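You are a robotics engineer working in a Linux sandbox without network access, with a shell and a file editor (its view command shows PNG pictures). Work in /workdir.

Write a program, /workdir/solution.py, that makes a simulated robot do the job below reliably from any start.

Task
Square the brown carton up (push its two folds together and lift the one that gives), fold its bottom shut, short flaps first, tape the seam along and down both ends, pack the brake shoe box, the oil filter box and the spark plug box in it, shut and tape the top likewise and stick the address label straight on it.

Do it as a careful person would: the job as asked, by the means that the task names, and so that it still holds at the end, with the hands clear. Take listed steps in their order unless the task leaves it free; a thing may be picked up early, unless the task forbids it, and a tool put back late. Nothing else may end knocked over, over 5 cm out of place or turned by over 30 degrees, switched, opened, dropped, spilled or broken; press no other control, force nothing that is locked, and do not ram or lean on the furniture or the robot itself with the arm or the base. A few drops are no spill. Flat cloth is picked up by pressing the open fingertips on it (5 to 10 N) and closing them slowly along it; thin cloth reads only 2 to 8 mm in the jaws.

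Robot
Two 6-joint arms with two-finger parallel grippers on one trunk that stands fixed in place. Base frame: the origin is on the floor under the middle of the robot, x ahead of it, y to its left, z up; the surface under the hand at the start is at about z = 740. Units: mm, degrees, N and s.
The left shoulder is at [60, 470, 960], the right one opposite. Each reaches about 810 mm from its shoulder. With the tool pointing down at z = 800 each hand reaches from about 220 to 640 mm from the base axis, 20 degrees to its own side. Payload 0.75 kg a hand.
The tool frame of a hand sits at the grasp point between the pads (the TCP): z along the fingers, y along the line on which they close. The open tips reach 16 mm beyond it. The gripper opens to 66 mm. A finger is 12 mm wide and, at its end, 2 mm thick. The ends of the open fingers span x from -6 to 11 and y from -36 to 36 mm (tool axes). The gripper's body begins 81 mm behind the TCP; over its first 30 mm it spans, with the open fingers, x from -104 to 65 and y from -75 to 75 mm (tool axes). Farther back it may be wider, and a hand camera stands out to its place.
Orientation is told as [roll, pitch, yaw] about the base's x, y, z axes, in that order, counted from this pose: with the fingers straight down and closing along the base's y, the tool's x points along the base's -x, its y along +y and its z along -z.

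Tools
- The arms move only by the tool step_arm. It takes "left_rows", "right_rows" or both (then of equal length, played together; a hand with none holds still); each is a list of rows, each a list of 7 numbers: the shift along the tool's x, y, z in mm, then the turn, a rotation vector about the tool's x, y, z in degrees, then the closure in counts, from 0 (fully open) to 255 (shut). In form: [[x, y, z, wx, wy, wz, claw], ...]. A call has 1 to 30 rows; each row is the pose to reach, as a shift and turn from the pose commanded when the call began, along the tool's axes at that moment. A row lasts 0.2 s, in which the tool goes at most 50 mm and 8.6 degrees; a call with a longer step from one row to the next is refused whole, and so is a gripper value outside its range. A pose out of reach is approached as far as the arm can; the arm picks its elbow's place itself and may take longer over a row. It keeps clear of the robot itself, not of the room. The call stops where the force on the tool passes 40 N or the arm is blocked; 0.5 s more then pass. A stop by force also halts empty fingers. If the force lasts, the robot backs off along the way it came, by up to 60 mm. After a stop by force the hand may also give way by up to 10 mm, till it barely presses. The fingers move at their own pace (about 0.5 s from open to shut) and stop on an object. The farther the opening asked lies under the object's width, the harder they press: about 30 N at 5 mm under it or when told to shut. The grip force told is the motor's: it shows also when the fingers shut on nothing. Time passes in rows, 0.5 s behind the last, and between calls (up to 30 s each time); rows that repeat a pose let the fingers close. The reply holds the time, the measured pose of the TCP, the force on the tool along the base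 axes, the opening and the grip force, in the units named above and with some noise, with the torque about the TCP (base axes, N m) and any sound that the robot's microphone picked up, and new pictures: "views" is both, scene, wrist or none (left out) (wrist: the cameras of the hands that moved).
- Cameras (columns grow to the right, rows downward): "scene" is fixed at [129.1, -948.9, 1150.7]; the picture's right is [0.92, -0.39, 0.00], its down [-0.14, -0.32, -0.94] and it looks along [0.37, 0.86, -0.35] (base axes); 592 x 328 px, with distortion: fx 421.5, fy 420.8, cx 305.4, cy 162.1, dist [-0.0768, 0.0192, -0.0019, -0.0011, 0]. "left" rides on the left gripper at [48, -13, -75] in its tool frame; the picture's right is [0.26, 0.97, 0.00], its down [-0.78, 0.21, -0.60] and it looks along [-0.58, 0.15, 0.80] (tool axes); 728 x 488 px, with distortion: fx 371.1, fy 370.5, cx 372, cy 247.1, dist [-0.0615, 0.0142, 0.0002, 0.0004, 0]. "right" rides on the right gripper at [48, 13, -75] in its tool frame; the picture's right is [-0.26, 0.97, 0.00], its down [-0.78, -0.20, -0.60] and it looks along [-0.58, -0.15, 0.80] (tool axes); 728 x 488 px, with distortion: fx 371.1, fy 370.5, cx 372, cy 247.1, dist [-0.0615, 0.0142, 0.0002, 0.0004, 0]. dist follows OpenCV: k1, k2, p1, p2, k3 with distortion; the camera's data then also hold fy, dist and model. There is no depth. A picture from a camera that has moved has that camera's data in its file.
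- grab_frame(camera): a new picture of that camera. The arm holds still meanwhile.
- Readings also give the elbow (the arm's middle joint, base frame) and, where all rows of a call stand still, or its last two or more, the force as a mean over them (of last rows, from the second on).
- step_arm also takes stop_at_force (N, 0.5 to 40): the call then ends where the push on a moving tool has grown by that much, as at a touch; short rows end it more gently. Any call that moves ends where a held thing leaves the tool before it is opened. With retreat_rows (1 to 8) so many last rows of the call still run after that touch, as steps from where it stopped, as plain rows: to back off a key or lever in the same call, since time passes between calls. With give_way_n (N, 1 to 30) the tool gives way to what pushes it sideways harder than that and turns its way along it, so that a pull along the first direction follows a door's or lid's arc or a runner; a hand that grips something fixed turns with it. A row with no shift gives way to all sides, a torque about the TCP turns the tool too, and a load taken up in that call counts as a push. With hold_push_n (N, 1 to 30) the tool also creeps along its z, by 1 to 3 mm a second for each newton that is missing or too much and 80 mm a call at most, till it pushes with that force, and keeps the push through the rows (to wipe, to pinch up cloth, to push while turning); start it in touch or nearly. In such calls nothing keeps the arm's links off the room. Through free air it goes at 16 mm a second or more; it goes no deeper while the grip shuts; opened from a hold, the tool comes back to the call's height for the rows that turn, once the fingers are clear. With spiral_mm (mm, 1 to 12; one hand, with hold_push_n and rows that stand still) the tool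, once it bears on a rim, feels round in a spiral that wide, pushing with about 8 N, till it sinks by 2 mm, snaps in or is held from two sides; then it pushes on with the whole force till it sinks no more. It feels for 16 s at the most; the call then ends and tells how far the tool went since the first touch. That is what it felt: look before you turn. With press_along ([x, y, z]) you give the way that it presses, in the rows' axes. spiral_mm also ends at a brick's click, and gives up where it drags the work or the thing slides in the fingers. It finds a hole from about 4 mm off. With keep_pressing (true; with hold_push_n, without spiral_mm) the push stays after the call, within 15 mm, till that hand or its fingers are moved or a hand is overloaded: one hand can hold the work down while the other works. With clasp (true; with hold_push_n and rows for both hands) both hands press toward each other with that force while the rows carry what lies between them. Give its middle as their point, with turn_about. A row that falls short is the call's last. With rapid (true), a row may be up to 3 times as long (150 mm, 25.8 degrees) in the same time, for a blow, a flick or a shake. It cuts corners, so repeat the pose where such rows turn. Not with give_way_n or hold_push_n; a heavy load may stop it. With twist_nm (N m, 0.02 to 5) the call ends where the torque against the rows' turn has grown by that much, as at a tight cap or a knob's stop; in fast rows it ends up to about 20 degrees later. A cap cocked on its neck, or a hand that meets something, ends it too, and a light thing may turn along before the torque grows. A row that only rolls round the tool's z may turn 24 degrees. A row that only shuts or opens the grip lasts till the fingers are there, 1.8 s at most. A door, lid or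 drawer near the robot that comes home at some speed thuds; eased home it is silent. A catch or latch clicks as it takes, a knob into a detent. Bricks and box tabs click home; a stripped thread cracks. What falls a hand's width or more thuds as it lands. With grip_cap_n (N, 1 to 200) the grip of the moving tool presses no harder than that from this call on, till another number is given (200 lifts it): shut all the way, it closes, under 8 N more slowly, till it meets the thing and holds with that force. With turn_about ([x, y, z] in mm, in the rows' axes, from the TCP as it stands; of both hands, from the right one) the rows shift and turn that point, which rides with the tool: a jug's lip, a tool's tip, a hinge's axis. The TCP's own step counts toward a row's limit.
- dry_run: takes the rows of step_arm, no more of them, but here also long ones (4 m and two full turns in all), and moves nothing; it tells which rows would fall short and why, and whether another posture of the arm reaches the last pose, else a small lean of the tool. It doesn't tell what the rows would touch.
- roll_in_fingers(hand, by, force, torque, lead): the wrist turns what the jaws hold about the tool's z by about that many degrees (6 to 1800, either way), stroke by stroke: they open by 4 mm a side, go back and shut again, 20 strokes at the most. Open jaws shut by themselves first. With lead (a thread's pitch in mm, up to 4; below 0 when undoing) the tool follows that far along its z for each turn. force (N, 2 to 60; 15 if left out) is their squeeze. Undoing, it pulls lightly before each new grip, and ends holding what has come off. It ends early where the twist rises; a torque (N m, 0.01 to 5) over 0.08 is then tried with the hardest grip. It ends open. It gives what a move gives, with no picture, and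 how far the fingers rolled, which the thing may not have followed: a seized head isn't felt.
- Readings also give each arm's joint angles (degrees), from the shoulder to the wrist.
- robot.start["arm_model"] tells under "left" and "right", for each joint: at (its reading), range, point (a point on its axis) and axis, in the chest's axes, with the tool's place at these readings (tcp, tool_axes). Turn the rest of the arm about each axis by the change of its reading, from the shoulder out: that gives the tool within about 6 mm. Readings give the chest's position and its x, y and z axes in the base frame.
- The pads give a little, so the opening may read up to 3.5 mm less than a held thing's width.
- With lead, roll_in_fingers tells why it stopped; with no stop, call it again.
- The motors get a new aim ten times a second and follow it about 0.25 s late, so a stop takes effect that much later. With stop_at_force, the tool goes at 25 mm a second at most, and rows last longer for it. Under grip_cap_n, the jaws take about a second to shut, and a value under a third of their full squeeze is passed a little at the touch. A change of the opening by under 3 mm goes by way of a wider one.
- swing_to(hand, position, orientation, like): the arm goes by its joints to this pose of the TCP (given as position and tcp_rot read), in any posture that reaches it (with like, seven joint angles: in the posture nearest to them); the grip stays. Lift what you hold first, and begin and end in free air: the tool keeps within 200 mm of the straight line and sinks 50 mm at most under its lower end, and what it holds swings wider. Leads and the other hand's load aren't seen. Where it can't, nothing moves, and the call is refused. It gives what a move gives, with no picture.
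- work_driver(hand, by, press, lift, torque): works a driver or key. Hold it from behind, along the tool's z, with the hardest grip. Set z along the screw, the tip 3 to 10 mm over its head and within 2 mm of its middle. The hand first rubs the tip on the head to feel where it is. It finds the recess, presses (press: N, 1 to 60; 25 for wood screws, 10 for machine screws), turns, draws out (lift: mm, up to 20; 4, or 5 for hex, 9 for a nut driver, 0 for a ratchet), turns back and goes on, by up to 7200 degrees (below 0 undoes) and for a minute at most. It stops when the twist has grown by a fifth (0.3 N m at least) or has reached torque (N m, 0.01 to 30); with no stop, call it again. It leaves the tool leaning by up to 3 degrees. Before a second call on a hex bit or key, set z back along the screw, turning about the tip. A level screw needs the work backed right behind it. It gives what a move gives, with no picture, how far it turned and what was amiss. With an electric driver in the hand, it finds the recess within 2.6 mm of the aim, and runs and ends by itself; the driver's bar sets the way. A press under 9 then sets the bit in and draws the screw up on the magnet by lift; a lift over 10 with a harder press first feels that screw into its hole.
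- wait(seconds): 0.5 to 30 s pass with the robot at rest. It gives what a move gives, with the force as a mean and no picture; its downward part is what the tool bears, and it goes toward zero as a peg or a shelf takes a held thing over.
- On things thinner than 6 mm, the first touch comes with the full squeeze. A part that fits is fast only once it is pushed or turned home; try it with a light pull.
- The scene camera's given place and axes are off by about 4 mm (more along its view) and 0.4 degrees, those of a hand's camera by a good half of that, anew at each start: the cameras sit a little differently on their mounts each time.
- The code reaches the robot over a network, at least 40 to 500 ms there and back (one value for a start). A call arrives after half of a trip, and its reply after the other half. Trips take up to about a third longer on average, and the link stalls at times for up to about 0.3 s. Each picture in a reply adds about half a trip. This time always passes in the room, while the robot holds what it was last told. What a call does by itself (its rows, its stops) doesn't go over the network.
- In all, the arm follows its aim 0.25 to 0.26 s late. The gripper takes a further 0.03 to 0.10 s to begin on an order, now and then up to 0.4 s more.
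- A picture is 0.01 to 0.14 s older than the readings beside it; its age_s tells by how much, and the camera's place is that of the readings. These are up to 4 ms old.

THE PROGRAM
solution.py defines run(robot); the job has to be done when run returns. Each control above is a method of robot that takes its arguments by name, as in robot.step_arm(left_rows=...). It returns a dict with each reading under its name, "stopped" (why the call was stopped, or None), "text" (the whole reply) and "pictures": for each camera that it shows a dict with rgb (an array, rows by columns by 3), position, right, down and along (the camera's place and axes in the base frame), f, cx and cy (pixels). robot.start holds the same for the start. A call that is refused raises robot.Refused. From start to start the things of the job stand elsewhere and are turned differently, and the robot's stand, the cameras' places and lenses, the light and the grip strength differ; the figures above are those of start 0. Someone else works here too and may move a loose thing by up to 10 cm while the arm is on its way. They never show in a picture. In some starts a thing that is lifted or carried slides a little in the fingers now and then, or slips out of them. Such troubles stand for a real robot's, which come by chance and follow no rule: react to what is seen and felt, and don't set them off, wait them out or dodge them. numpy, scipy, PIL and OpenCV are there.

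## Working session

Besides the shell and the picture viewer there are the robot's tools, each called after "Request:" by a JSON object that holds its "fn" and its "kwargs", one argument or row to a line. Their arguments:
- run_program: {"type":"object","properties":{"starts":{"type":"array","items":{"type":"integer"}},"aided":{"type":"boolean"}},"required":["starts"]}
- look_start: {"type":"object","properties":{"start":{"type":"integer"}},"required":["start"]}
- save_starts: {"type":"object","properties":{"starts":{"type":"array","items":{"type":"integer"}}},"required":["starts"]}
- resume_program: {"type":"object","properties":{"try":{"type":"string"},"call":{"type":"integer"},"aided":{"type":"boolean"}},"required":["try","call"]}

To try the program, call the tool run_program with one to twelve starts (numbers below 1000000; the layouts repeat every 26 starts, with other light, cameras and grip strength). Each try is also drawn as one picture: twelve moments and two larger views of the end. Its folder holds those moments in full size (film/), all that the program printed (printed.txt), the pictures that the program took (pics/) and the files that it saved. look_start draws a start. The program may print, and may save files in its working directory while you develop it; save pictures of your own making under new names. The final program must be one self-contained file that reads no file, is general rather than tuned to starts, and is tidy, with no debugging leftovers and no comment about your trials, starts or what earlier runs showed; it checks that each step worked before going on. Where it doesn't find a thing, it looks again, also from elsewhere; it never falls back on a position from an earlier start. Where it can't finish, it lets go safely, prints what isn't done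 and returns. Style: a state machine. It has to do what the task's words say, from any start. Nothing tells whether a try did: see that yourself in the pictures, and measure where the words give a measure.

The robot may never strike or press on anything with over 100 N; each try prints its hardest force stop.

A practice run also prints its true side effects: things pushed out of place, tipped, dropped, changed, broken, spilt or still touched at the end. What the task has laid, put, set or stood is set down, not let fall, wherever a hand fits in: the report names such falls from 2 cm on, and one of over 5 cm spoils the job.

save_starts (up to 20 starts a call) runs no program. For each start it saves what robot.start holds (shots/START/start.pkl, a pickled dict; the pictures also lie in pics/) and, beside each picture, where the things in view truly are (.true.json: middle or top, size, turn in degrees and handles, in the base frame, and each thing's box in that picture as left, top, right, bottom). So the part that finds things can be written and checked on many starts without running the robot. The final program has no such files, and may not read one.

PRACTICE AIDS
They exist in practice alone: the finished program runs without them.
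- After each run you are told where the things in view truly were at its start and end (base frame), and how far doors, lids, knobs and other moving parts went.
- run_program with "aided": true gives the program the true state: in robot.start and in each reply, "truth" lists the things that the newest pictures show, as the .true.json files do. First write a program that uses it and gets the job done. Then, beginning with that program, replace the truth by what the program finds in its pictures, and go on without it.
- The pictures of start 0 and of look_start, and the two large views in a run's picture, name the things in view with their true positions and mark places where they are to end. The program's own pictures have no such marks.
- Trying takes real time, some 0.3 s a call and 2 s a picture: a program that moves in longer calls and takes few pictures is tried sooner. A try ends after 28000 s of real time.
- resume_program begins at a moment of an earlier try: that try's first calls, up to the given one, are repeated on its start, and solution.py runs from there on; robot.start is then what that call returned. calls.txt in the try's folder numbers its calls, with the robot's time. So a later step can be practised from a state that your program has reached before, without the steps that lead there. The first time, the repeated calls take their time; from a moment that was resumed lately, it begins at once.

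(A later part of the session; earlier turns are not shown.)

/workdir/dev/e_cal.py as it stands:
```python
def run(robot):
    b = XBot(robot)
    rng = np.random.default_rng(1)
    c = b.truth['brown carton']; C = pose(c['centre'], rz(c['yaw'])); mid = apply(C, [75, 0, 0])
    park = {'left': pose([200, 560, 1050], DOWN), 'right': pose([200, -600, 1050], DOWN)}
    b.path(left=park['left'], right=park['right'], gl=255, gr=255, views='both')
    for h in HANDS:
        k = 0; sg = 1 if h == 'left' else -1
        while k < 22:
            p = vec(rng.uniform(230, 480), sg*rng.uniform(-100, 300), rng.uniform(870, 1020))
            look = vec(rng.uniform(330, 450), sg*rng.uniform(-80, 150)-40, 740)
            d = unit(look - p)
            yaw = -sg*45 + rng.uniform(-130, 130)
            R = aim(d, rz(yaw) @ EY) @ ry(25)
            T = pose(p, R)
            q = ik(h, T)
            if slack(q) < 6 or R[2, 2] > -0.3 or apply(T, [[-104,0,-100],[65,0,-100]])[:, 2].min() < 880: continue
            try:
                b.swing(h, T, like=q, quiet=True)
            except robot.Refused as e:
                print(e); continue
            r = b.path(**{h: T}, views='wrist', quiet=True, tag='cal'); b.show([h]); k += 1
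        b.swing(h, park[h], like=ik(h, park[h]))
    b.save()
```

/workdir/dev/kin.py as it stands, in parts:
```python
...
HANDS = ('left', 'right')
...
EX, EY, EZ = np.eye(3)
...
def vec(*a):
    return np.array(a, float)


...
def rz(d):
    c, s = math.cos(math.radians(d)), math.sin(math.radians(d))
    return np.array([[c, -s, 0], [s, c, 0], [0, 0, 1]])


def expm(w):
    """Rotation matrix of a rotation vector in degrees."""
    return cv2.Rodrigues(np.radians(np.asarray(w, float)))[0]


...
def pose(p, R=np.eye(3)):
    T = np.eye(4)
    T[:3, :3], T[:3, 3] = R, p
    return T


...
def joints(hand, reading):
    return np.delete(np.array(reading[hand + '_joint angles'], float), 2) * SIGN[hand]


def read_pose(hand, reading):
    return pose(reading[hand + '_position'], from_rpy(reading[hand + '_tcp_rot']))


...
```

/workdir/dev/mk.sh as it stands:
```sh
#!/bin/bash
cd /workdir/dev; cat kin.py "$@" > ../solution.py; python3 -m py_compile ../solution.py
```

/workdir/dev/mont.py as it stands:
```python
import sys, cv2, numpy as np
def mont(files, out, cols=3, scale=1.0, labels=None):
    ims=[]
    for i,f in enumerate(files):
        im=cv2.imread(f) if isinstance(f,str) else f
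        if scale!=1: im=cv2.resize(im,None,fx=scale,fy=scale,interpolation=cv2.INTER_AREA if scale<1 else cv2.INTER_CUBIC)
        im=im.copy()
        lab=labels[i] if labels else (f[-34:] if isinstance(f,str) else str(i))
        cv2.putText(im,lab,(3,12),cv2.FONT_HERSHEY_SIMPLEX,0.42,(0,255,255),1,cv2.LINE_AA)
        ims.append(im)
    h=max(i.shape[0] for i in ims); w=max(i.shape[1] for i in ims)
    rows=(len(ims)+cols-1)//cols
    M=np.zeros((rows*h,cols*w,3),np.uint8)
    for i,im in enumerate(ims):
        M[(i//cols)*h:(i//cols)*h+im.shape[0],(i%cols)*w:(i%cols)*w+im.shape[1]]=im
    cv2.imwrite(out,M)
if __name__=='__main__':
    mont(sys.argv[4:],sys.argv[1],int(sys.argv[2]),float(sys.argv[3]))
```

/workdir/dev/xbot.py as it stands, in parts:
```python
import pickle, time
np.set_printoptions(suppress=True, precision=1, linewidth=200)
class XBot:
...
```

Request:
{"fn": "run_program", "kwargs": {
  "starts": [7,11,33],
  "aided": true
}}

```text
start 7: the program ran to its end; ended at 149 s after 91 calls; force stops 0; side effects: none; picture: runs/004_start7/film.png
truly, at the start (base frame, mm): brown carton middle [390.0, -25.0, 742.0], turned -90.0 degrees; brake shoe box middle [325.0, 225.0, 757.0], turned 0.0 degrees; brown carton inside top [345.0, -25.0, 818.0], turned -90.0 degrees; oil filter box middle [376.0, 312.0, 760.0], turned 106.0 degrees; spark plug box middle [283.0, 136.0, 752.0], turned 77.0 degrees; address label middle [495.0, 220.0, 815.0], turned -90.0 degrees; label feeder middle [521.0, 220.0, 777.0], turned -90.0 degrees; brown carton front bottom flap middle [301.0, -25.0, 742.0], turned to 0.0 degrees (shut 90.0, open 0.0); brown carton left bottom flap middle [305.0, 10.0, 748.0], turned to 0.0 degrees (shut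 90.0, open 0.0); brown carton left wall middle [390.0, 10.0, 748.0], turned to 2.0 degrees (shut 90.0, open 0.0); brown carton back bottom flap middle [301.0, -175.0, 751.0], turned to 0.0 degrees (shut 90.0, open 0.0); brown carton back wall middle [390.0, -175.0, 751.0], turned to 178.0 degrees (shut 90.0, open 0.0); brown carton left top flap middle [475.0, 10.0, 748.0], turned to 0.0 degrees (shut 90.0, open 0.0); brown carton front top flap middle [479.0, -25.0, 742.0], turned to 0.0 degrees (shut 90.0, open 0.0); brown carton back top flap middle [479.0, -175.0, 751.0], turned to 0.0 degrees (shut 90.0, open 0.0); red tape gun middle [414.0, -426.0, 769.0], turned 10.0 degrees
truly, at the end (base frame, mm): brown carton middle [390.0, -25.0, 742.0], turned -90.0 degrees; brake shoe box middle [325.0, 225.0, 757.0], turned 0.0 degrees; brown carton inside top [345.0, -25.0, 818.0], turned -90.0 degrees; oil filter box middle [376.0, 312.0, 760.0], turned 106.0 degrees; spark plug box middle [283.0, 136.0, 752.0], turned 77.0 degrees; address label middle [495.0, 220.0, 815.0], turned -90.0 degrees; red tape gun middle [414.0, -426.0, 769.0], turned 10.0 degrees
truly, parts that move: brown carton front bottom flap turns from 90 (shut) to 0 (open) degrees: 0 at the start, 0 to 0 on the way, 0 at the end; brown carton left bottom flap turns from 90 (shut) to 0 (open) degrees: 0 at the start, 0 to 0 on the way, 0 at the end; brown carton left wall turns from 90 (shut) to 0 (open) degrees: 2 at the start, 2 to 2 on the way, 2 at the end; brown carton back bottom flap turns from 90 (shut) to 0 (open) degrees: 0 at the start, 0 to 0 on the way, 0 at the end; brown carton back wall turns from 90 (shut) to 0 (open) degrees: 178 at the start, 178 to 178 on the way, 178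 at the end; brown carton left top flap turns from 90 (shut) to 0 (open) degrees: 0 at the start, 0 to 0 on the way, 0 at the end; brown carton front top flap turns from 90 (shut) to 0 (open) degrees: 0 at the start, 0 to 0 on the way, 0 at the end; brown carton back top flap turns from 90 (shut) to 0 (open) degrees: 0 at the start, 0 to 0 on the way, 0 at the end
  
        t=84 r cmd [238.5  25.3 971.2] err [  0.2  -3.6 -10.9] [-1.2  0.5 -0.4] F [0.0, -12.9, -1.4] w 0.0 16.2  
        t=90 r cmd [ 268.6 -104.1  891.6] err [-2.3 -0.3 -9. ] [-1.   0.9  0. ] F [3.2, 5.7, -2.0] w 0.0 16.7  
        t=93 r cmd [ 468.5 -218.6  970.7] err [-4.6  0.5 -9.4] [-0.4  0.9  0.5] F [-9.1, -2.3, -1.2] w 0.0 16.2  
        t=96 r cmd [259.5 -44.1 884. ] err [ -0.8  -3.4 -13.6] [-1.7  0.6 -0.1] F [2.7, 7.4, -1.6] w 0.0 16.3  
        t=98 r cmd [263.  -54.7 920.9] err [  0.9  -3.1 -12.4] [-1.5  0.6 -0.2] F [2.7, 7.0, -0.3] w 0.0 16.4  
        t=103 r cmd [ 387.9 -146.6  874.8] err [-4.8 -3.6 -8. ] [-0.9  0.9  0. ] F [-4.5, -5.6, 0.5] w 0.0 16.0  
        t=106 r cmd [ 397.6 -177.1  894.6] err [ -3.2   0.1 -11.8] [-1.   1.5  0.2] F [6.3, 5.1, -1.5] w 0.0 16.0  
        t=110 r cmd [ 299.3 -120.1  953.6] err [-1.2 -5.  -8.1] [-1.   0.9 -0.1] F [-2.4, -7.3, -2.1] w 0.0 17.1  
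        t=112 r cmd [ 297.9 -130.5  990.8] err [  0.6  -1.3 -10.8] [-1.1  0.8 -0.6] F [3.2, 7.6, 1.0] w 0.0 16.8  
        t=115 r cmd [ 283.3 -211.4  911.7] err [-2.5  0.2 -6.5] [-0.9  0.7  0.6] F [4.8, 5.0, -1.0] w 0.0 16.7  
        t=119 r cmd [273.6 -94.1 926.4] err [-1.  -6.9 -8.5] [-1.4  0.5 -0.3] F [-2.0, -5.7, 0.2] w 0.0 16.6  
        t=122 r cmd [270.2 -76.8 935.9] err [ 0.1 -5.7 -8.6] [-0.8  0.3 -0.7] F [-1.9, -8.3, 0.1] w 0.0 16.5  
        t=125 r cmd [281.  -41.3 951.5] err [  1.   -2.4 -14.2] [-1.3  0.5 -0.9] F [1.8, 9.3, -1.9] w 0.0 16.3  
        t=127 r cmd [ 402.8 -233.2  923.6] err [-1.9  0.7 -9.6] [-0.8  1.   0. ] F [5.1, 6.4, -1.7] w 0.0 16.1  
        t=131 r cmd [279.3 -90.9 927.9] err [-1.3 -6.2 -8.8] [-1.3  0.5  0.1] F [-3.2, -6.2, -0.4] w 0.0 16.6  
        t=134 r cmd [ 349.2 -155.8  927.6] err [-5.9 -2.5 -8.6] [-0.9  1.3 -0.2] F [-6.4, -3.8, -1.3] w 0.0 16.5  
        t=136 r cmd [ 330.3  -40.4 1016.1] err [ -0.1  -4.2 -10.1] [-1.3  0.7  0.1] F [-5.3, -9.3, -3.0] w 0.0 16.7  
        t=139 r cmd [ 252.9   16.  1018.8] err [ -1.9  -1.2 -10.5] [-1.4  0.8  0.5] F [-4.2, -14.2, -4.3] w 0.0 16.7  
        t=142 r cmd [400.4 -76.  932.5] err [-3.4 -1.2 -9.6] [-1.2  0.8 -0.2] F [-6.1, -6.8, -0.7] w 0.0 16.3  
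        t=144 r cmd [295.2 -56.6 950. ] err [  0.7  -1.5 -16.2] [-1.7  1.1  0.6] F [7.3, 10.9, 0.5] w 0.0 16.0  
        t=147 r cmd [ 348.2 -220.   966.4] err [-0.8 -0.3 -8.8] [-1.   0.9  0.5] F [6.8, 3.1, -0.4] w 0.0 16.3  
swing   t=149 r cmd [ 200. -600. 1050.] err [ 1.7  0.2 -1.6] [ 0.6  0.4 -0.2] F [4.7, -1.9, 2.2] w 0.0 16.4

start 11: the program ran to its end; ended at 169 s after 91 calls; force stops 0; side effects: none; picture: runs/004_start11/film.png
truly, at the start (base frame, mm): brown carton middle [440.0, -25.0, 742.0], turned -90.0 degrees; brake shoe box middle [375.0, 225.0, 757.0], turned 0.0 degrees; brown carton inside top [395.0, -25.0, 818.0], turned -90.0 degrees; oil filter box middle [446.0, 360.0, 760.0], turned 148.0 degrees; spark plug box middle [341.0, 160.0, 752.0], turned 167.0 degrees; address label middle [545.0, 220.0, 815.0], turned -90.0 degrees; brown carton front bottom flap middle [351.0, -25.0, 742.0], turned to 0.0 degrees (shut 90.0, open 0.0); brown carton back bottom flap middle [351.0, -175.0, 751.0], turned to 0.0 degrees (shut 90.0, open 0.0); brown carton left bottom flap middle [355.0, 10.0, 748.0], turned to 0.0 degrees (shut 90.0, open 0.0); brown carton back wall middle [440.0, -175.0, 751.0], turned to 178.0 degrees (shut 90.0, open 0.0); brown carton left wall middle [440.0, 10.0, 748.0], turned to 2.0 degrees (shut 90.0, open 0.0); label feeder middle [571.0, 220.0, 777.0], turned -90.0 degrees; brown carton front top flap middle [529.0, -25.0, 742.0], turned to 0.0 degrees (shut 90.0, open 0.0); brown carton left top flap middle [525.0, 10.0, 748.0], turned to 0.0 degrees (shut 90.0, open 0.0); brown carton back top flap middle [529.0, -175.0, 751.0], turned to 0.0 degrees (shut 90.0, open 0.0); red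 tape gun middle [464.0, -426.0, 769.0], turned 10.0 degrees
truly, at the end (base frame, mm): brown carton middle [440.0, -25.0, 742.0], turned -90.0 degrees; brake shoe box middle [375.0, 225.0, 757.0], turned 0.0 degrees; brown carton inside top [395.0, -25.0, 818.0], turned -90.0 degrees; oil filter box middle [446.0, 360.0, 760.0], turned 148.0 degrees; spark plug box middle [341.0, 160.0, 752.0], turned 167.0 degrees; address label middle [545.0, 220.0, 815.0], turned -90.0 degrees; red tape gun middle [464.0, -426.0, 769.0], turned 10.0 degrees
truly, parts that move: brown carton front bottom flap turns from 90 (shut) to 0 (open) degrees: 0 at the start, 0 to 0 on the way, 0 at the end; brown carton back bottom flap turns from 90 (shut) to 0 (open) degrees: 0 at the start, 0 to 0 on the way, 0 at the end; brown carton left bottom flap turns from 90 (shut) to 0 (open) degrees: 0 at the start, 0 to 0 on the way, 0 at the end; brown carton back wall turns from 90 (shut) to 0 (open) degrees: 178 at the start, 178 to 178 on the way, 178 at the end; brown carton left wall turns from 90 (shut) to 0 (open) degrees: 2 at the start, 2 to 2 on the way, 2 at the end; brown carton front top flap turns from 90 (shut) to 0 (open) degrees: 0 at the start, 0 to 0 on the way, 0 at the end; brown carton left top flap turns from 90 (shut) to 0 (open) degrees: 0 at the start, 0 to 0 on the way, 0 at the end; brown carton back top flap turns from 90 (shut) to 0 (open) degrees: 0 at the start, 0 to 0 on the way, 0 at the end
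  
        t=95 r cmd [238.5  25.3 971.2] err [ -0.3  -3.  -10.5] [-0.9  0.6 -0.1] F [0.7, -11.4, -0.2] w 0.0 25.7  
        t=101 r cmd [ 268.6 -104.1  891.6] err [-2.8 -0.9 -9.4] [-1.   0.7  0.2] F [3.5, 6.1, -2.2] w 0.0 25.6  
        t=105 r cmd [ 468.5 -218.6  970.7] err [-4.5  0.  -8.4] [-0.4  0.9  0.7] F [-10.3, -2.1, -1.7] w 0.0 25.7  
        t=108 r cmd [259.5 -44.1 884. ] err [ -0.7  -3.5 -14.4] [-1.8  0.9 -0.3] F [3.1, 8.7, -1.4] w 0.0 25.3  
        t=111 r cmd [263.  -54.7 920.9] err [  1.2  -3.2 -13.4] [-1.9  0.5 -0.2] F [3.1, 7.2, -1.7] w 0.0 25.5  
        t=116 r cmd [ 387.9 -146.6  874.8] err [-5.1 -3.  -7.3] [-0.8  0.9  0. ] F [-3.6, -6.0, 0.2] w 0.0 25.7  
        t=120 r cmd [ 397.6 -177.1  894.6] err [ -2.7  -0.1 -12.2] [-0.9  1.4  0.3] F [6.7, 3.3, -2.9] w 0.0 25.8  
        t=124 r cmd [ 299.3 -120.1  953.6] err [-1.2 -5.5 -8.2] [-0.9  1.  -0.2] F [-3.5, -7.4, -0.6] w 0.0 26.1  
        t=127 r cmd [ 297.9 -130.5  990.8] err [  1.1  -1.8 -11.6] [-1.1  1.  -0.6] F [4.2, 8.3, 0.2] w 0.0 25.9  
        t=130 r cmd [ 283.3 -211.4  911.7] err [-3.5 -0.3 -6.6] [-1.   0.8  0.8] F [4.9, 4.7, -1.6] w 0.0 26.0  
        t=134 r cmd [273.6 -94.1 926.4] err [ 0.1 -6.8 -8.5] [-1.3  0.5 -0.2] F [-1.2, -5.7, 0.6] w 0.0 25.1  
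        t=138 r cmd [270.2 -76.8 935.9] err [ 0.3 -5.2 -8.1] [-0.8  0.5 -0.5] F [-0.7, -9.3, -1.6] w 0.0 25.5  
        t=141 r cmd [281.  -41.3 951.5] err [  1.3  -2.3 -14.6] [-1.6  0.8 -0.7] F [1.8, 8.5, -1.8] w 0.0 25.6  
        t=144 r cmd [ 402.8 -233.2  923.6] err [-2.4  0.2 -9.8] [-0.8  1.2 -0. ] F [3.9, 5.7, -3.4] w 0.0 25.8  
        t=148 r cmd [279.3 -90.9 927.9] err [-2.7 -4.8 -8.2] [-0.8  0.9 -0.1] F [-4.1, -3.9, 2.3] w 0.0 25.9  
        t=151 r cmd [ 349.2 -155.8  927.6] err [-5.7 -2.4 -8.1] [-0.7  1.  -0.2] F [-6.0, -3.7, -1.3] w 0.0 26.1  
        t=155 r cmd [ 330.3  -40.4 1016.1] err [ -0.1  -4.2 -10.1] [-1.1  0.9 -0. ] F [-5.5, -9.1, -3.5] w 0.0 26.2  
        t=157 r cmd [ 252.9   16.  1018.8] err [ -2.2  -0.6 -10. ] [-1.6  0.8  0.6] F [-3.4, -13.8, -4.2] w 0.0 25.3  
        t=161 r cmd [400.4 -76.  932.5] err [-2.3  0.3 -9.9] [-1.1  0.7 -0.1] F [-0.7, -0.5, 1.6] w 0.0 26.3  
        t=164 r cmd [295.2 -56.6 950. ] err [  0.9  -2.  -16.8] [-1.9  1.2  0.2] F [7.4, 9.8, 0.9] w 0.0 25.2  
        t=167 r cmd [ 348.2 -220.   966.4] err [-1.2  0.6 -9.6] [-0.8  1.2  0.5] F [7.1, 3.1, -0.6] w 0.0 25.7  
swing   t=169 r cmd [ 200. -600. 1050.] err [ 1.8  0.8 -2.2] [0.4 0.3 0.1] F [4.2, -3.3, 1.6] w 0.0 25.9

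start 33: the program ran to its end; ended at 150 s after 91 calls; force stops 0; side effects: none; picture: runs/004_start33/film.png
truly, at the start (base frame, mm): brown carton middle [390.0, -25.0, 742.0], turned -90.0 degrees; brake shoe box middle [325.0, 225.0, 757.0], turned 0.0 degrees; brown carton inside top [345.0, -25.0, 818.0], turned -90.0 degrees; oil filter box middle [376.0, 312.0, 760.0], turned 106.0 degrees; spark plug box middle [283.0, 136.0, 752.0], turned 77.0 degrees; address label middle [495.0, 220.0, 815.0], turned -90.0 degrees; brown carton front bottom flap middle [301.0, -25.0, 742.0], turned to 0.0 degrees (shut 90.0, open 0.0); brown carton back bottom flap middle [301.0, -175.0, 751.0], turned to 0.0 degrees (shut 90.0, open 0.0); brown carton back wall middle [390.0, -175.0, 751.0], turned to 178.0 degrees (shut 90.0, open 0.0); brown carton left bottom flap middle [305.0, 10.0, 748.0], turned to 0.0 degrees (shut 90.0, open 0.0); brown carton left wall middle [390.0, 10.0, 748.0], turned to 2.0 degrees (shut 90.0, open 0.0); label feeder middle [521.0, 220.0, 777.0], turned -90.0 degrees; brown carton front top flap middle [479.0, -25.0, 742.0], turned to 0.0 degrees (shut 90.0, open 0.0); brown carton back top flap middle [479.0, -175.0, 751.0], turned to 0.0 degrees (shut 90.0, open 0.0); brown carton left top flap middle [475.0, 10.0, 748.0], turned to 0.0 degrees (shut 90.0, open 0.0); red tape gun middle [414.0, -426.0, 769.0], turned 10.0 degrees
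truly, at the end (base frame, mm): brown carton middle [390.0, -25.0, 742.0], turned -90.0 degrees; brake shoe box middle [325.0, 225.0, 757.0], turned 0.0 degrees; brown carton inside top [345.0, -25.0, 818.0], turned -90.0 degrees; oil filter box middle [376.0, 312.0, 760.0], turned 106.0 degrees; spark plug box middle [283.0, 136.0, 752.0], turned 77.0 degrees; address label middle [495.0, 220.0, 815.0], turned -90.0 degrees; red tape gun middle [414.0, -426.0, 769.0], turned 10.0 degrees
truly, parts that move: brown carton front bottom flap turns from 90 (shut) to 0 (open) degrees: 0 at the start, 0 to 0 on the way, 0 at the end; brown carton back bottom flap turns from 90 (shut) to 0 (open) degrees: 0 at the start, 0 to 0 on the way, 0 at the end; brown carton back wall turns from 90 (shut) to 0 (open) degrees: 178 at the start, 178 to 178 on the way, 178 at the end; brown carton left bottom flap turns from 90 (shut) to 0 (open) degrees: 0 at the start, 0 to 0 on the way, 0 at the end; brown carton left wall turns from 90 (shut) to 0 (open) degrees: 2 at the start, 2 to 2 on the way, 2 at the end; brown carton front top flap turns from 90 (shut) to 0 (open) degrees: 0 at the start, 0 to 0 on the way, 0 at the end; brown carton back top flap turns from 90 (shut) to 0 (open) degrees: 0 at the start, 0 to 0 on the way, 0 at the end; brown carton left top flap turns from 90 (shut) to 0 (open) degrees: 0 at the start, 0 to 0 on the way, 0 at the end
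    t=85 r cmd [238.5  25.3 971.2] err [  0.6  -3.4 -11. ] [-1.1  0.5 -0.2] F [0.3, -11.3, -0.8] w 0.0 25.0  
        t=90 r cmd [ 268.6 -104.1  891.6] err [-2.8 -0.6 -9.1] [-1.   0.8  0.1] F [3.3, 5.3, -1.8] w 0.0 24.7  
        t=94 r cmd [ 468.5 -218.6  970.7] err [-5.   0.4 -8.8] [-0.4  1.2  0.6] F [-9.7, -3.3, -1.8] w 0.0 24.8  
        t=97 r cmd [259.5 -44.1 884. ] err [  0.2  -3.5 -13.5] [-1.9  0.9 -0.3] F [2.7, 7.7, -2.8] w 0.0 25.2  
        t=99 r cmd [263.  -54.7 920.9] err [  1.3  -3.7 -12.2] [-1.5  0.6 -0.1] F [3.9, 7.5, -1.5] w 0.0 24.4  
        t=104 r cmd [ 387.9 -146.6  874.8] err [-4.2 -2.6 -8. ] [-0.6  0.7 -0.1] F [-2.8, -2.8, 0.8] w 0.0 25.2  
        t=107 r cmd [ 397.6 -177.1  894.6] err [ -2.8   0.  -11.7] [-0.8  1.4  0.3] F [6.8, 4.3, -2.6] w 0.0 25.0  
        t=111 r cmd [ 299.3 -120.1  953.6] err [-1.2 -5.4 -8.7] [-1.1  1.   0.2] F [-3.0, -6.6, -2.8] w 0.0 25.6  
        t=114 r cmd [ 297.9 -130.5  990.8] err [  0.6  -1.2 -10.4] [-1.   0.9 -0.7] F [4.0, 7.3, 0.7] w 0.0 25.4  
        t=116 r cmd [ 283.3 -211.4  911.7] err [-2.7 -0.1 -6.7] [-0.7  0.6  0.8] F [4.4, 4.8, -1.7] w 0.0 25.3  
        t=120 r cmd [273.6 -94.1 926.4] err [-0.6 -7.1 -8.7] [-1.6  0.5 -0.1] F [-1.2, -5.7, 2.2] w 0.0 25.0  
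        t=124 r cmd [270.2 -76.8 935.9] err [ 0.2 -5.5 -8.3] [-0.6  0.6 -0.6] F [-1.2, -8.6, 0.4] w 0.0 25.4  
        t=126 r cmd [281.  -41.3 951.5] err [  1.3  -2.  -14.4] [-1.5  0.5 -0.8] F [1.8, 7.7, -1.8] w 0.0 24.7  
        t=129 r cmd [ 402.8 -233.2  923.6] err [-2.2  0.1 -9.1] [-0.7  1.3  0.1] F [4.3, 5.7, -1.5] w 0.0 24.4  
        t=132 r cmd [279.3 -90.9 927.9] err [-1.4 -5.6 -8.4] [-1.1  0.3  0.1] F [-1.8, -5.0, 0.7] w 0.0 25.2  
        t=135 r cmd [ 349.2 -155.8  927.6] err [-6.  -2.5 -8.1] [-1.   1.4 -0.1] F [-6.3, -3.9, -0.6] w 0.0 24.7  
        t=138 r cmd [ 330.3  -40.4 1016.1] err [ -0.2  -3.6 -10.3] [-1.2  0.7  0.1] F [-6.2, -9.9, -3.4] w 0.0 25.6  
        t=140 r cmd [ 252.9   16.  1018.8] err [ -1.5  -1.2 -10.5] [-1.5  0.7  0.3] F [-1.8, -10.9, -3.1] w 0.0 24.9  
        t=143 r cmd [400.4 -76.  932.5] err [ -2.7  -1.8 -10.4] [-1.5  0.8 -0.3] F [-11.5, -11.1, -2.8] w 0.0 24.9  
        t=146 r cmd [295.2 -56.6 950. ] err [  0.6  -1.8 -16. ] [-1.6  1.   0.4] F [5.5, 9.2, -0.3] w 0.0 25.4  
        t=148 r cmd [ 348.2 -220.   966.4] err [ -1.2   0.2 -10. ] [-0.8  1.1  0.7] F [7.3, 3.7, -0.9] w 0.0 25.5  
swing   t=150 r cmd [ 200. -600. 1050.] err [ 2.1  0.2 -1.8] [ 0.4  0.3 -0.1] F [4.4, -2.3, 3.3] w 0.0 24.9
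```

```bash
cd /workdir; ls runs runs/*start7; head -30 runs/*start7/printed.txt | cut -c1-170
```

```text
runs:
003_start2
004_start11
004_start33
004_start7

runs/004_start7:
calls.txt
film
film.png
log.pkl
pics
printed.txt
solution.py
        t=4 l cmd [ 200.  560. 1050.] err [-1.5 -2.5 -6. ] [-1.   0.2  0.2] F [-0.9, -0.5, -4.2] w 0.0 17.3  
        t=4 r cmd [ 200. -600. 1050.] err [-2.   2.1 -9.8] [ 2.  -0.  -0.2] F [-2.5, 2.9, -4.6] w 0.0 16.7  
     {} [('red tape gun', [414.0, -426.0, 769.0], 10.0, 0)]
        t=6 l cmd [358.  280.2 891.6] err [-1.   2.1 -2.5] [0.2 0.8 0.1] F [0.6, 1.5, 3.3] w 0.0 16.9  
        t=8 l cmd [312.4 215.4 915.5] err [ -3.4   4.  -10.1] [ 0.7  1.5 -0. ] F [2.0, 0.0, -4.2] w 0.0 16.8  
        t=13 l cmd [280.9   4.9 982.6] err [ -1.    5.9 -11.2] [1.6 0.4 0.1] F [-2.3, 7.2, -1.0] w 0.0 17.0  
        t=16 l cmd [239.9 111.4 938.9] err [-2.7  0.1 -8.6] [ 1.3  1.1 -0.1] F [3.5, -6.0, -0.6] w 0.0 17.2  
        t=18 l cmd [267.  227.9 972.5] err [-1.1 -0.6 -5.3] [ 0.7  0.9 -0.1] F [6.3, -3.1, -1.4] w 0.0 17.4  
        t=22 l cmd [283.8 155.7 990.8] err [-2.2  5.8 -8.8] [1.3 1.  0. ] F [-3.3, 5.7, -1.5] w 0.0 17.1  
        t=24 l cmd [436.7 254.2 969.1] err [-5.   1.6 -8.6] [0.8 1.2 0.3] F [-8.4, 4.2, -1.3] w 0.0 17.6  
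        t=28 l cmd [256.5 153.3 927.1] err [ 0.   1.7 -8.3] [1.5 0.5 0.1] F [4.0, -6.7, -0.2] w 0.0 16.8  
        t=31 l cmd [446.8 152.9 991.5] err [ -3.7   2.3 -10.2] [1.1 1.  0.3] F [-9.0, 6.5, -2.9] w 0.0 17.6  
        t=33 l cmd [376.6 235.9 979. ] err [ -0.9  -0.7 -10.7] [ 0.9  1.3 -0.8] F [7.5, -3.3, -0.3] w 0.0 16.7  
        t=36 l cmd [257.4 -18.7 912.6] err [ -1.4   4.5 -10.3] [ 1.5  0.7 -0.3] F [-4.0, 11.7, -0.2] w 0.0 17.7  
        t=40 l cmd [472.9 209.9 988.7] err [ -0.3   0.3 -16.7] [ 0.6  1.7 -0.3] F [11.9, -1.2, -1.9] w 0.0 17.0  
        t=43 l cmd [402.4 100.1 881.6] err [ -1.2   3.5 -15.1] [1.  1.6 0.5] F [6.5, -6.4, -2.6] w 0.0 17.2  
        t=46 l cmd [356.5 214.  914.3] err [-2.6 -0.5 -8.8] [ 0.9  1.3 -0.3] F [5.6, -5.7, -2.4] w 0.0 17.5  
        t=49 l cmd [471.2  60.7 914.3] err [ -3.3   0.7 -12.2] [ 1.1  0.9 -0.4] F [-15.7, 8.4, 0.7] w 0.0 17.3  
        t=55 l cmd [277.   57.  904.8] err [  0.7   2.  -11.5] [1.3 0.6 0.2] F [1.4, -6.5, -4.7] w 0.0 17.5  
        t=61 l cmd [386.3 177.4 948.2] err [-5.6  0.6 -7.6] [ 0.8  0.6 -0.6] F [-6.4, 2.4, 1.6] w 0.0 17.0  
        t=64 l cmd [280.3 295.3 983.7] err [-0.   0.6 -4.4] [0.2 1.1 0.4] F [4.8, -2.0, 0.3] w 0.0 17.4  
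        t=67 l cmd [325.4 101.5 872.5] err [-2.8  5.9 -8.3] [ 1.3  1.  -0. ] F [-2.2, 8.6, 2.3] w 0.0 17.6  
        t=70 l cmd [417.1  77.1 901.4] err [ -3.3   1.9 -18.2] [1.7 1.5 0.2] F [7.2, -7.8, -2.5] w 0.0 16.8  
        t=72 l cmd [320.7 204.3 874. ] err [-2.5 -0.2 -8.2] [ 0.7  1.3 -0.3] F [5.6, -4.2, -3.0] w 0.0 17.2  
        t=75 l cmd [445.3 192.9 960.3] err [-2.5  3.9 -9.2] [0.5 1.1 0.2] F [-9.0, 6.1, -1.6] w 0.0 16.9  
swing   t=77 l cmd [ 200.  560. 1050.] err [ 1.5 -0.3 -1.2] [-0.4  0.1 -0.6] F [3.4, 1.3, 3.5] w 0.0 17.4  
        t=81 r cmd [ 248.8 -285.1  951. ] err [-1.  -0.8 -1.8] [-0.2  0.6 -0.1] F [-0.2, 1.3, 3.0] w 0.0 17.0  
        t=84 r cmd [238.5  25.3 971.2] err [  0.2  -3.6 -10.9] [-1.2  0.5 -0.4] F [0.0, -12.9, -1.4] w 0.0 16.2  
        t=90 r cmd [ 268.6 -104.1  891.6] err [-2.3 -0.3 -9. ] [-1.   0.9  0. ] F [3.2, 5.7, -2.0] w 0.0 16.7  
        t=93 r cmd [ 468.5 -218.6  970.7] err [-4.6  0.5 -9.4] [-0.4  0.9  0.5] F [-9.1, -2.3, -1.2] w 0.0 16.2  
```

```bash
cd /workdir; P=runs/004_start11/pics; python3 dev/mont.py view/a.png 4 0.6 $(ls $P/*_left.png | sed -n '2,7p') $(ls $P/*_right.png | sed -n '2,7p')
```

```text
(no output)
```

View /workdir/view/a.png

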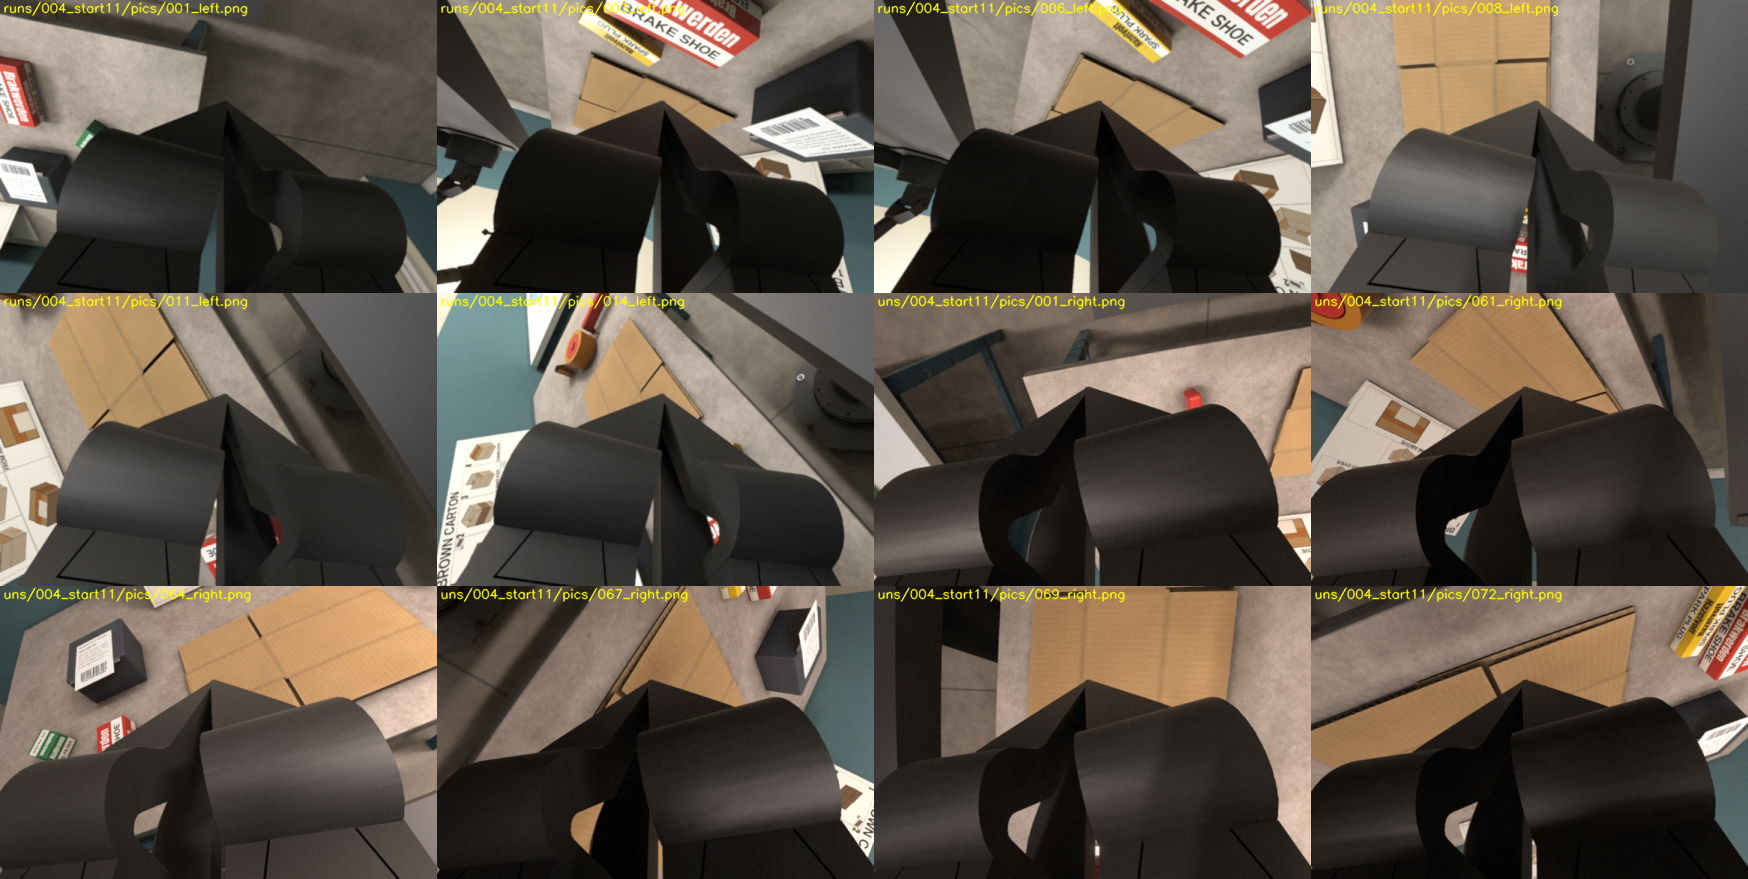

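```bash
cd /workdir; sed -i 's/gl=255, gr=255, views/views/; s/ @ ry(25)/ @ ry(22)/' dev/e_cal.py
python3 - <<'E'
s=open('dev/xbot.py').read()
s=s.replace("import pickle, time\n","import pickle, time, builtins\n_out = open('out.txt', 'w')\ndef print(*a):\n    builtins.print(*a, file=_out, flush=True)\n")
open('dev/xbot.py','w').write(s)
E
dev/mk.sh xbot.py e_cal.py
cat > dev/vis.py <<'E'

class View:
    """A picture with its lens and the camera's pose (columns: right, down, along)."""

    def __init__(self, pic):
        self.rgb = np.ascontiguousarray(pic['rgb'])
        self.h, self.w = self.rgb.shape[:2]
        self.K = np.array([[pic['f'], 0, pic['cx']], [0, pic.get('fy', pic['f']), pic['cy']], [0, 0, 1.0]])
        self.dist = np.array(pic.get('dist', np.zeros(5)), float)
        u, _, vt = np.linalg.svd(np.column_stack([pic['right'], pic['down'], pic['along']]))
        self.T = pose(pic['position'], u @ vt)

    def project(self, P, T=None):
        T = self.T if T is None else T
        c = (np.asarray(P, float) - T[:3, 3]) @ T[:3, :3]
        z = np.maximum(c[..., 2], 1e-3)
        x, y = c[..., 0] / z, c[..., 1] / z
        r2 = np.minimum(x * x + y * y, 2.5)
        k1, k2, p1, p2, k3 = self.dist
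        s = 1 + r2 * (k1 + r2 * (k2 + r2 * k3))
        xc, yc = np.clip(x, -2, 2), np.clip(y, -2, 2)
        u = x * s + 2 * p1 * xc * yc + p2 * (r2 + 2 * xc * xc)
        v = y * s + p1 * (r2 + 2 * yc * yc) + 2 * p2 * xc * yc
        return np.stack([self.K[0, 0] * u + self.K[0, 2], self.K[1, 1] * v + self.K[1, 2]], -1)

    def rays(self, px, T=None):
        T = self.T if T is None else T
        n = cv2.undistortPoints(np.asarray(px, float).reshape(-1, 1, 2), self.K, self.dist).reshape(-1, 2)
        return np.column_stack([n, np.ones(len(n))]) @ T[:3, :3].T

    def on_level(self, px, z, T=None):
        T = self.T if T is None else T
        d = self.rays(px, T)
        return T[:3, 3] + d * ((z - T[2, 3]) / np.minimum(d[:, 2], -1e-6))[:, None]

E
cat > dev/ba.py <<'E'
import sys,pickle
exec(open('/workdir/dev/kin.py').read()); exec(open('/workdir/dev/vis.py').read())
from scipy.sparse import lil_matrix
np.set_printoptions(suppress=True, precision=1, linewidth=200)
run=sys.argv[1]
L=pickle.load(open(run+'/log.pkl','rb'))
truth={t['name']:t for r in L for t in r.get('truth',[])}
c=truth['brown carton']; C=pose([c['centre'][0],c['centre'][1],741.5],rz(c['yaw']))
V=[]
for r in L:
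    if r['tag']=='cal':
        for h,p in r['pictures'].items():
            v=View(p); v.hand=h; v.r=r; V.append(v)
x0,x1,y0,y1=c['centre'][0]-135,c['centre'][0]+330,-600,560
S=1.0
gx,gy=np.meshgrid(np.arange(x0,x1,S),np.arange(y0,y1,S),indexing='ij'); G=np.stack([gx,gy,np.full_like(gx,740)],-1)
sift=cv2.SIFT_create(2500,contrastThreshold=0.015)
fm={h:cv2.dilate((np.median([cv2.cvtColor(v.rgb,cv2.COLOR_RGB2GRAY) for v in V if v.hand==h],0)<75).astype(np.uint8),np.ones((9,9))) for h in HANDS}
for h in HANDS: cv2.imwrite(f'/workdir/view/fm_{h}.png',fm[h]*255)
def feats(v):
    uv=v.project(G,v.E).astype(np.float32)
    hsv=cv2.cvtColor(cv2.GaussianBlur(v.rgb,(0,0),1.5),cv2.COLOR_RGB2HSV)
    ok=((hsv[...,1]<75)&(hsv[...,2]>75)&(hsv[...,2]<235)&(fm[v.hand]==0)).astype(np.float32)
    g=np.log(cv2.cvtColor(v.rgb,cv2.COLOR_RGB2GRAY).astype(np.float32)+10)
    g=cv2.remap(cv2.GaussianBlur(g,(0,0),0.7),uv[...,0],uv[...,1],cv2.INTER_LINEAR); m=cv2.remap(ok,uv[...,0],uv[...,1],cv2.INTER_NEAREST)
    d=G-v.E[:3,3]; n=np.linalg.norm(d,axis=-1)
    m*=(n<480)&(-d[...,2]/n>0.45)&(d@v.E[:3,2]>0)
    m=cv2.erode(m,np.ones((7,7)))
    B=lambda s: cv2.GaussianBlur(g*m,(0,0),s)/(cv2.GaussianBlur(m,(0,0),s)+1e-4)
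    hp=(B(1.3)-B(7))*m
    im=np.clip(128+hp*1500,0,255).astype(np.uint8); v.im=im
    k=sift.detect(im,cv2.erode(m,np.ones((7,7))).astype(np.uint8))
    seen=set();k2=[]
    for a in k:
        key=(round(a.pt[0]),round(a.pt[1]))
        if key in seen or a.size>14: continue
        seen.add(key); a.angle=0; k2.append(a)
    k,v.d=sift.compute(im,k2)
    v.xy=np.array([[x0+a.pt[1]*S,y0+a.pt[0]*S] for a in k]).reshape(-1,2)
    v.px=v.project(np.c_[v.xy,np.full(len(v.xy),740)],v.E)
# carton top-layer outline
def seg(a,b,n=12): return np.linspace(a,b,n+2)[1:-1]
EDG=[]
for s in (1,-1):
    EDG+=[(seg([50,s*126,10.5],[250,s*126,10.5]),vec(0,s,0)),(seg([-100,s*122,5],[30,s*122,9.5]),vec(0,s,0))]
EDG+=[(seg([260,-45,10.5],[260,45,10.5]),EX),(seg([-110,-45,5],[-110,45,5]),-EX)]
for v in V: v.E=v.T.copy()
for it,gate in enumerate((70,20)):
    for v in V: feats(v)
    pairs=[]
    for i,a in enumerate(V):
        for j,b in enumerate(V[:i]):
            if len(a.xy)<10 or len(b.xy)<10: continue
            mask=(np.linalg.norm(a.xy[:,None]-b.xy[None],axis=-1)<gate).astype(np.uint8)
            M=[m[0] for m in cv2.BFMatcher().knnMatch(a.d,b.d,k=2,mask=mask) if len(m)==2 and m[0].distance<0.78*m[1].distance]
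            if len(M)<12: continue
            ia=np.array([m.queryIdx for m in M]); ib=np.array([m.trainIdx for m in M])
            H,inl=cv2.estimateAffine2D(a.xy[ia],b.xy[ib],ransacReprojThreshold=2.5)
            if H is None or inl.sum()<10 or np.abs(H[:,:2]-np.eye(2)).max()>0.3: continue
            inl=np.flatnonzero(inl[:,0])[:40]
            pairs.append((i,j,a.rays(a.px[ia[inl]],np.eye(4)),b.rays(b.px[ib[inl]],np.eye(4))))
    cnt=np.zeros(len(V),int)
    for i,j,a,b in pairs: cnt[i]+=len(a); cnt[j]+=len(a)
    print(len(pairs),cnt)
    def poses(x): return [pose(v.T[:3,3]+x[6*i:6*i+3],expm(x[6*i+3:6*i+6])@v.T[:3,:3]) for i,v in enumerate(V)]
    def lev(T,r):
        d=r@T[:3,:3].T; return T[:2,3]+d[:,:2]*((740-T[2,3])/d[:,2])[:,None]
    def res(x):
        T=poses(x)
        return np.concatenate([(lev(T[i],a)-lev(T[j],b)).ravel() for i,j,a,b in pairs]+[x*np.tile([.03,.03,.03,.05,.05,.05],len(V))])
    n=sum(2*len(p[2]) for p in pairs); sp=lil_matrix((n+6*len(V),6*len(V)),dtype=int); k=0
    for i,j,a,b in pairs:
        sp[k:k+2*len(a),6*i:6*i+6]=1; sp[k:k+2*len(a),6*j:6*j+6]=1; k+=2*len(a)
    for q in range(6*len(V)): sp[n+q,q]=1
    if it==0: x=np.zeros(6*len(V))
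    # fix the scale by normalising with the mean height
    def res2(x):
        r=res(x); s=np.mean([v.T[2,3]+x[6*i+2]-740 for i,v in enumerate(V)])/np.mean([v.T[2,3]-740 for v in V])
        return r
    from scipy.optimize._numdiff import approx_derivative, group_columns
    grp=group_columns(sp)
    for k in range(12):
        r=res(x); J=approx_derivative(res,x,method='2-point',abs_step=1e-4,sparsity=(sp,grp)).toarray()
        w=np.ones(len(r)); w[:n]=1/np.sqrt(1+(r[:n]/(6 if k<3 and it==0 else 1))**2)
        A=np.zeros(len(x)); A[2::6]=cnt>100
        dx=np.linalg.lstsq(np.vstack([J*w[:,None],A*1e3]),np.r_[-r*w,-A@x*1e3],rcond=None)[0]; x=x+dx
    print('median',np.median(np.abs(r[:n])))
    for v,T in zip(V,poses(x)): v.E=T
pickle.dump([dict(hand=v.hand,T=v.T,E=v.E,q=joints(v.hand,v.r),tool=read_pose(v.hand,v.r),cmd=v.r['cmd'][v.hand],n=cnt[i],pic=v.r['pictures'][v.hand]) for i,v in enumerate(V)],open(run+'/ba.pkl','wb'))
for i,v in enumerate(V):
    if i%2==0: print(v.hand[0],cnt[i],joints(v.hand,v.r),x[6*i:6*i+3],x[6*i+3:6*i+6])
E
```

```text
(no output)
```

Request:
{"fn": "run_program", "kwargs": {
  "starts": [11,37],
  "aided": true
}}

```text
start 11: the program ran to its end; ended at 170 s after 91 calls; force stops 0; side effects: none; picture: runs/005_start11/film.png
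truly, at the start (base frame, mm): brown carton middle [440.0, -25.0, 742.0], turned -90.0 degrees; brake shoe box middle [375.0, 225.0, 757.0], turned 0.0 degrees; brown carton inside top [395.0, -25.0, 818.0], turned -90.0 degrees; oil filter box middle [446.0, 360.0, 760.0], turned 148.0 degrees; spark plug box middle [341.0, 160.0, 752.0], turned 167.0 degrees; address label middle [545.0, 220.0, 815.0], turned -90.0 degrees; brown carton front bottom flap middle [351.0, -25.0, 742.0], turned to 0.0 degrees (shut 90.0, open 0.0); brown carton back bottom flap middle [351.0, -175.0, 751.0], turned to 0.0 degrees (shut 90.0, open 0.0); brown carton left bottom flap middle [355.0, 10.0, 748.0], turned to 0.0 degrees (shut 90.0, open 0.0); brown carton back wall middle [440.0, -175.0, 751.0], turned to 178.0 degrees (shut 90.0, open 0.0); brown carton left wall middle [440.0, 10.0, 748.0], turned to 2.0 degrees (shut 90.0, open 0.0); label feeder middle [571.0, 220.0, 777.0], turned -90.0 degrees; brown carton front top flap middle [529.0, -25.0, 742.0], turned to 0.0 degrees (shut 90.0, open 0.0); brown carton left top flap middle [525.0, 10.0, 748.0], turned to 0.0 degrees (shut 90.0, open 0.0); brown carton back top flap middle [529.0, -175.0, 751.0], turned to 0.0 degrees (shut 90.0, open 0.0); red tape gun middle [464.0, -426.0, 769.0], turned 10.0 degrees
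truly, at the end (base frame, mm): brown carton middle [440.0, -25.0, 742.0], turned -90.0 degrees; brake shoe box middle [375.0, 225.0, 757.0], turned 0.0 degrees; brown carton inside top [395.0, -25.0, 818.0], turned -90.0 degrees; oil filter box middle [446.0, 360.0, 760.0], turned 148.0 degrees; spark plug box middle [341.0, 160.0, 752.0], turned 167.0 degrees; address label middle [545.0, 220.0, 815.0], turned -90.0 degrees; red tape gun middle [464.0, -426.0, 769.0], turned 10.0 degrees
truly, parts that move: brown carton front bottom flap turns from 90 (shut) to 0 (open) degrees: 0 at the start, 0 to 0 on the way, 0 at the end; brown carton back bottom flap turns from 90 (shut) to 0 (open) degrees: 0 at the start, 0 to 0 on the way, 0 at the end; brown carton left bottom flap turns from 90 (shut) to 0 (open) degrees: 0 at the start, 0 to 0 on the way, 0 at the end; brown carton back wall turns from 90 (shut) to 0 (open) degrees: 178 at the start, 178 to 178 on the way, 178 at the end; brown carton left wall turns from 90 (shut) to 0 (open) degrees: 2 at the start, 2 to 2 on the way, 2 at the end; brown carton front top flap turns from 90 (shut) to 0 (open) degrees: 0 at the start, 0 to 0 on the way, 0 at the end; brown carton left top flap turns from 90 (shut) to 0 (open) degrees: 0 at the start, 0 to 0 on the way, 0 at the end; brown carton back top flap turns from 90 (shut) to 0 (open) degrees: 0 at the start, 0 to 0 on the way, 0 at the end

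start 37: the program ran to its end; ended at 152 s after 91 calls; force stops 0; side effects: none; picture: runs/005_start37/film.png
truly, at the start (base frame, mm): brown carton middle [440.0, -25.0, 742.0], turned -90.0 degrees; brake shoe box middle [375.0, 225.0, 757.0], turned 0.0 degrees; brown carton inside top [395.0, -25.0, 818.0], turned -90.0 degrees; oil filter box middle [446.0, 360.0, 760.0], turned 148.0 degrees; spark plug box middle [341.0, 160.0, 752.0], turned 167.0 degrees; address label middle [545.0, 220.0, 815.0], turned -90.0 degrees; brown carton left bottom flap middle [355.0, 10.0, 748.0], turned to 0.0 degrees (shut 90.0, open 0.0); brown carton front bottom flap middle [351.0, -25.0, 742.0], turned to 0.0 degrees (shut 90.0, open 0.0); brown carton left wall middle [440.0, 10.0, 748.0], turned to 2.0 degrees (shut 90.0, open 0.0); brown carton back bottom flap middle [351.0, -175.0, 751.0], turned to 0.0 degrees (shut 90.0, open 0.0); brown carton back wall middle [440.0, -175.0, 751.0], turned to 178.0 degrees (shut 90.0, open 0.0); brown carton right bottom flap middle [355.0, -210.0, 744.0], turned to -0.0 degrees (shut 90.0, open 0.0); brown carton left top flap middle [525.0, 10.0, 748.0], turned to 0.0 degrees (shut 90.0, open 0.0); brown carton front top flap middle [529.0, -25.0, 742.0], turned to 0.0 degrees (shut 90.0, open 0.0); brown carton right wall middle [440.0, -210.0, 744.0], turned to 2.0 degrees (shut 90.0, open 0.0); brown carton back top flap middle [529.0, -175.0, 751.0], turned to 0.0 degrees (shut 90.0, open 0.0)
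truly, at the end (base frame, mm): brown carton middle [440.0, -25.0, 742.0], turned -90.0 degrees; brake shoe box middle [375.0, 225.0, 757.0], turned 0.0 degrees; brown carton inside top [395.0, -25.0, 818.0], turned -90.0 degrees; oil filter box middle [446.0, 360.0, 760.0], turned 148.0 degrees; spark plug box middle [341.0, 160.0, 752.0], turned 167.0 degrees; address label middle [545.0, 220.0, 815.0], turned -90.0 degrees; red tape gun middle [464.0, -426.0, 769.0], turned 10.0 degrees
truly, parts that move: brown carton left bottom flap turns from 90 (shut) to 0 (open) degrees: 0 at the start, 0 to 0 on the way, 0 at the end; brown carton front bottom flap turns from 90 (shut) to 0 (open) degrees: 0 at the start, 0 to 0 on the way, 0 at the end; brown carton left wall turns from 90 (shut) to 0 (open) degrees: 2 at the start, 2 to 2 on the way, 2 at the end; brown carton back bottom flap turns from 90 (shut) to 0 (open) degrees: 0 at the start, 0 to 0 on the way, 0 at the end; brown carton back wall turns from 90 (shut) to 0 (open) degrees: 178 at the start, 178 to 178 on the way, 178 at the end; brown carton right bottom flap turns from 90 (shut) to 0 (open) degrees: -0 at the start, -0 to -0 on the way, -0 at the end; brown carton left top flap turns from 90 (shut) to 0 (open) degrees: 0 at the start, 0 to 0 on the way, 0 at the end; brown carton front top flap turns from 90 (shut) to 0 (open) degrees: 0 at the start, 0 to 0 on the way, 0 at the end
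```

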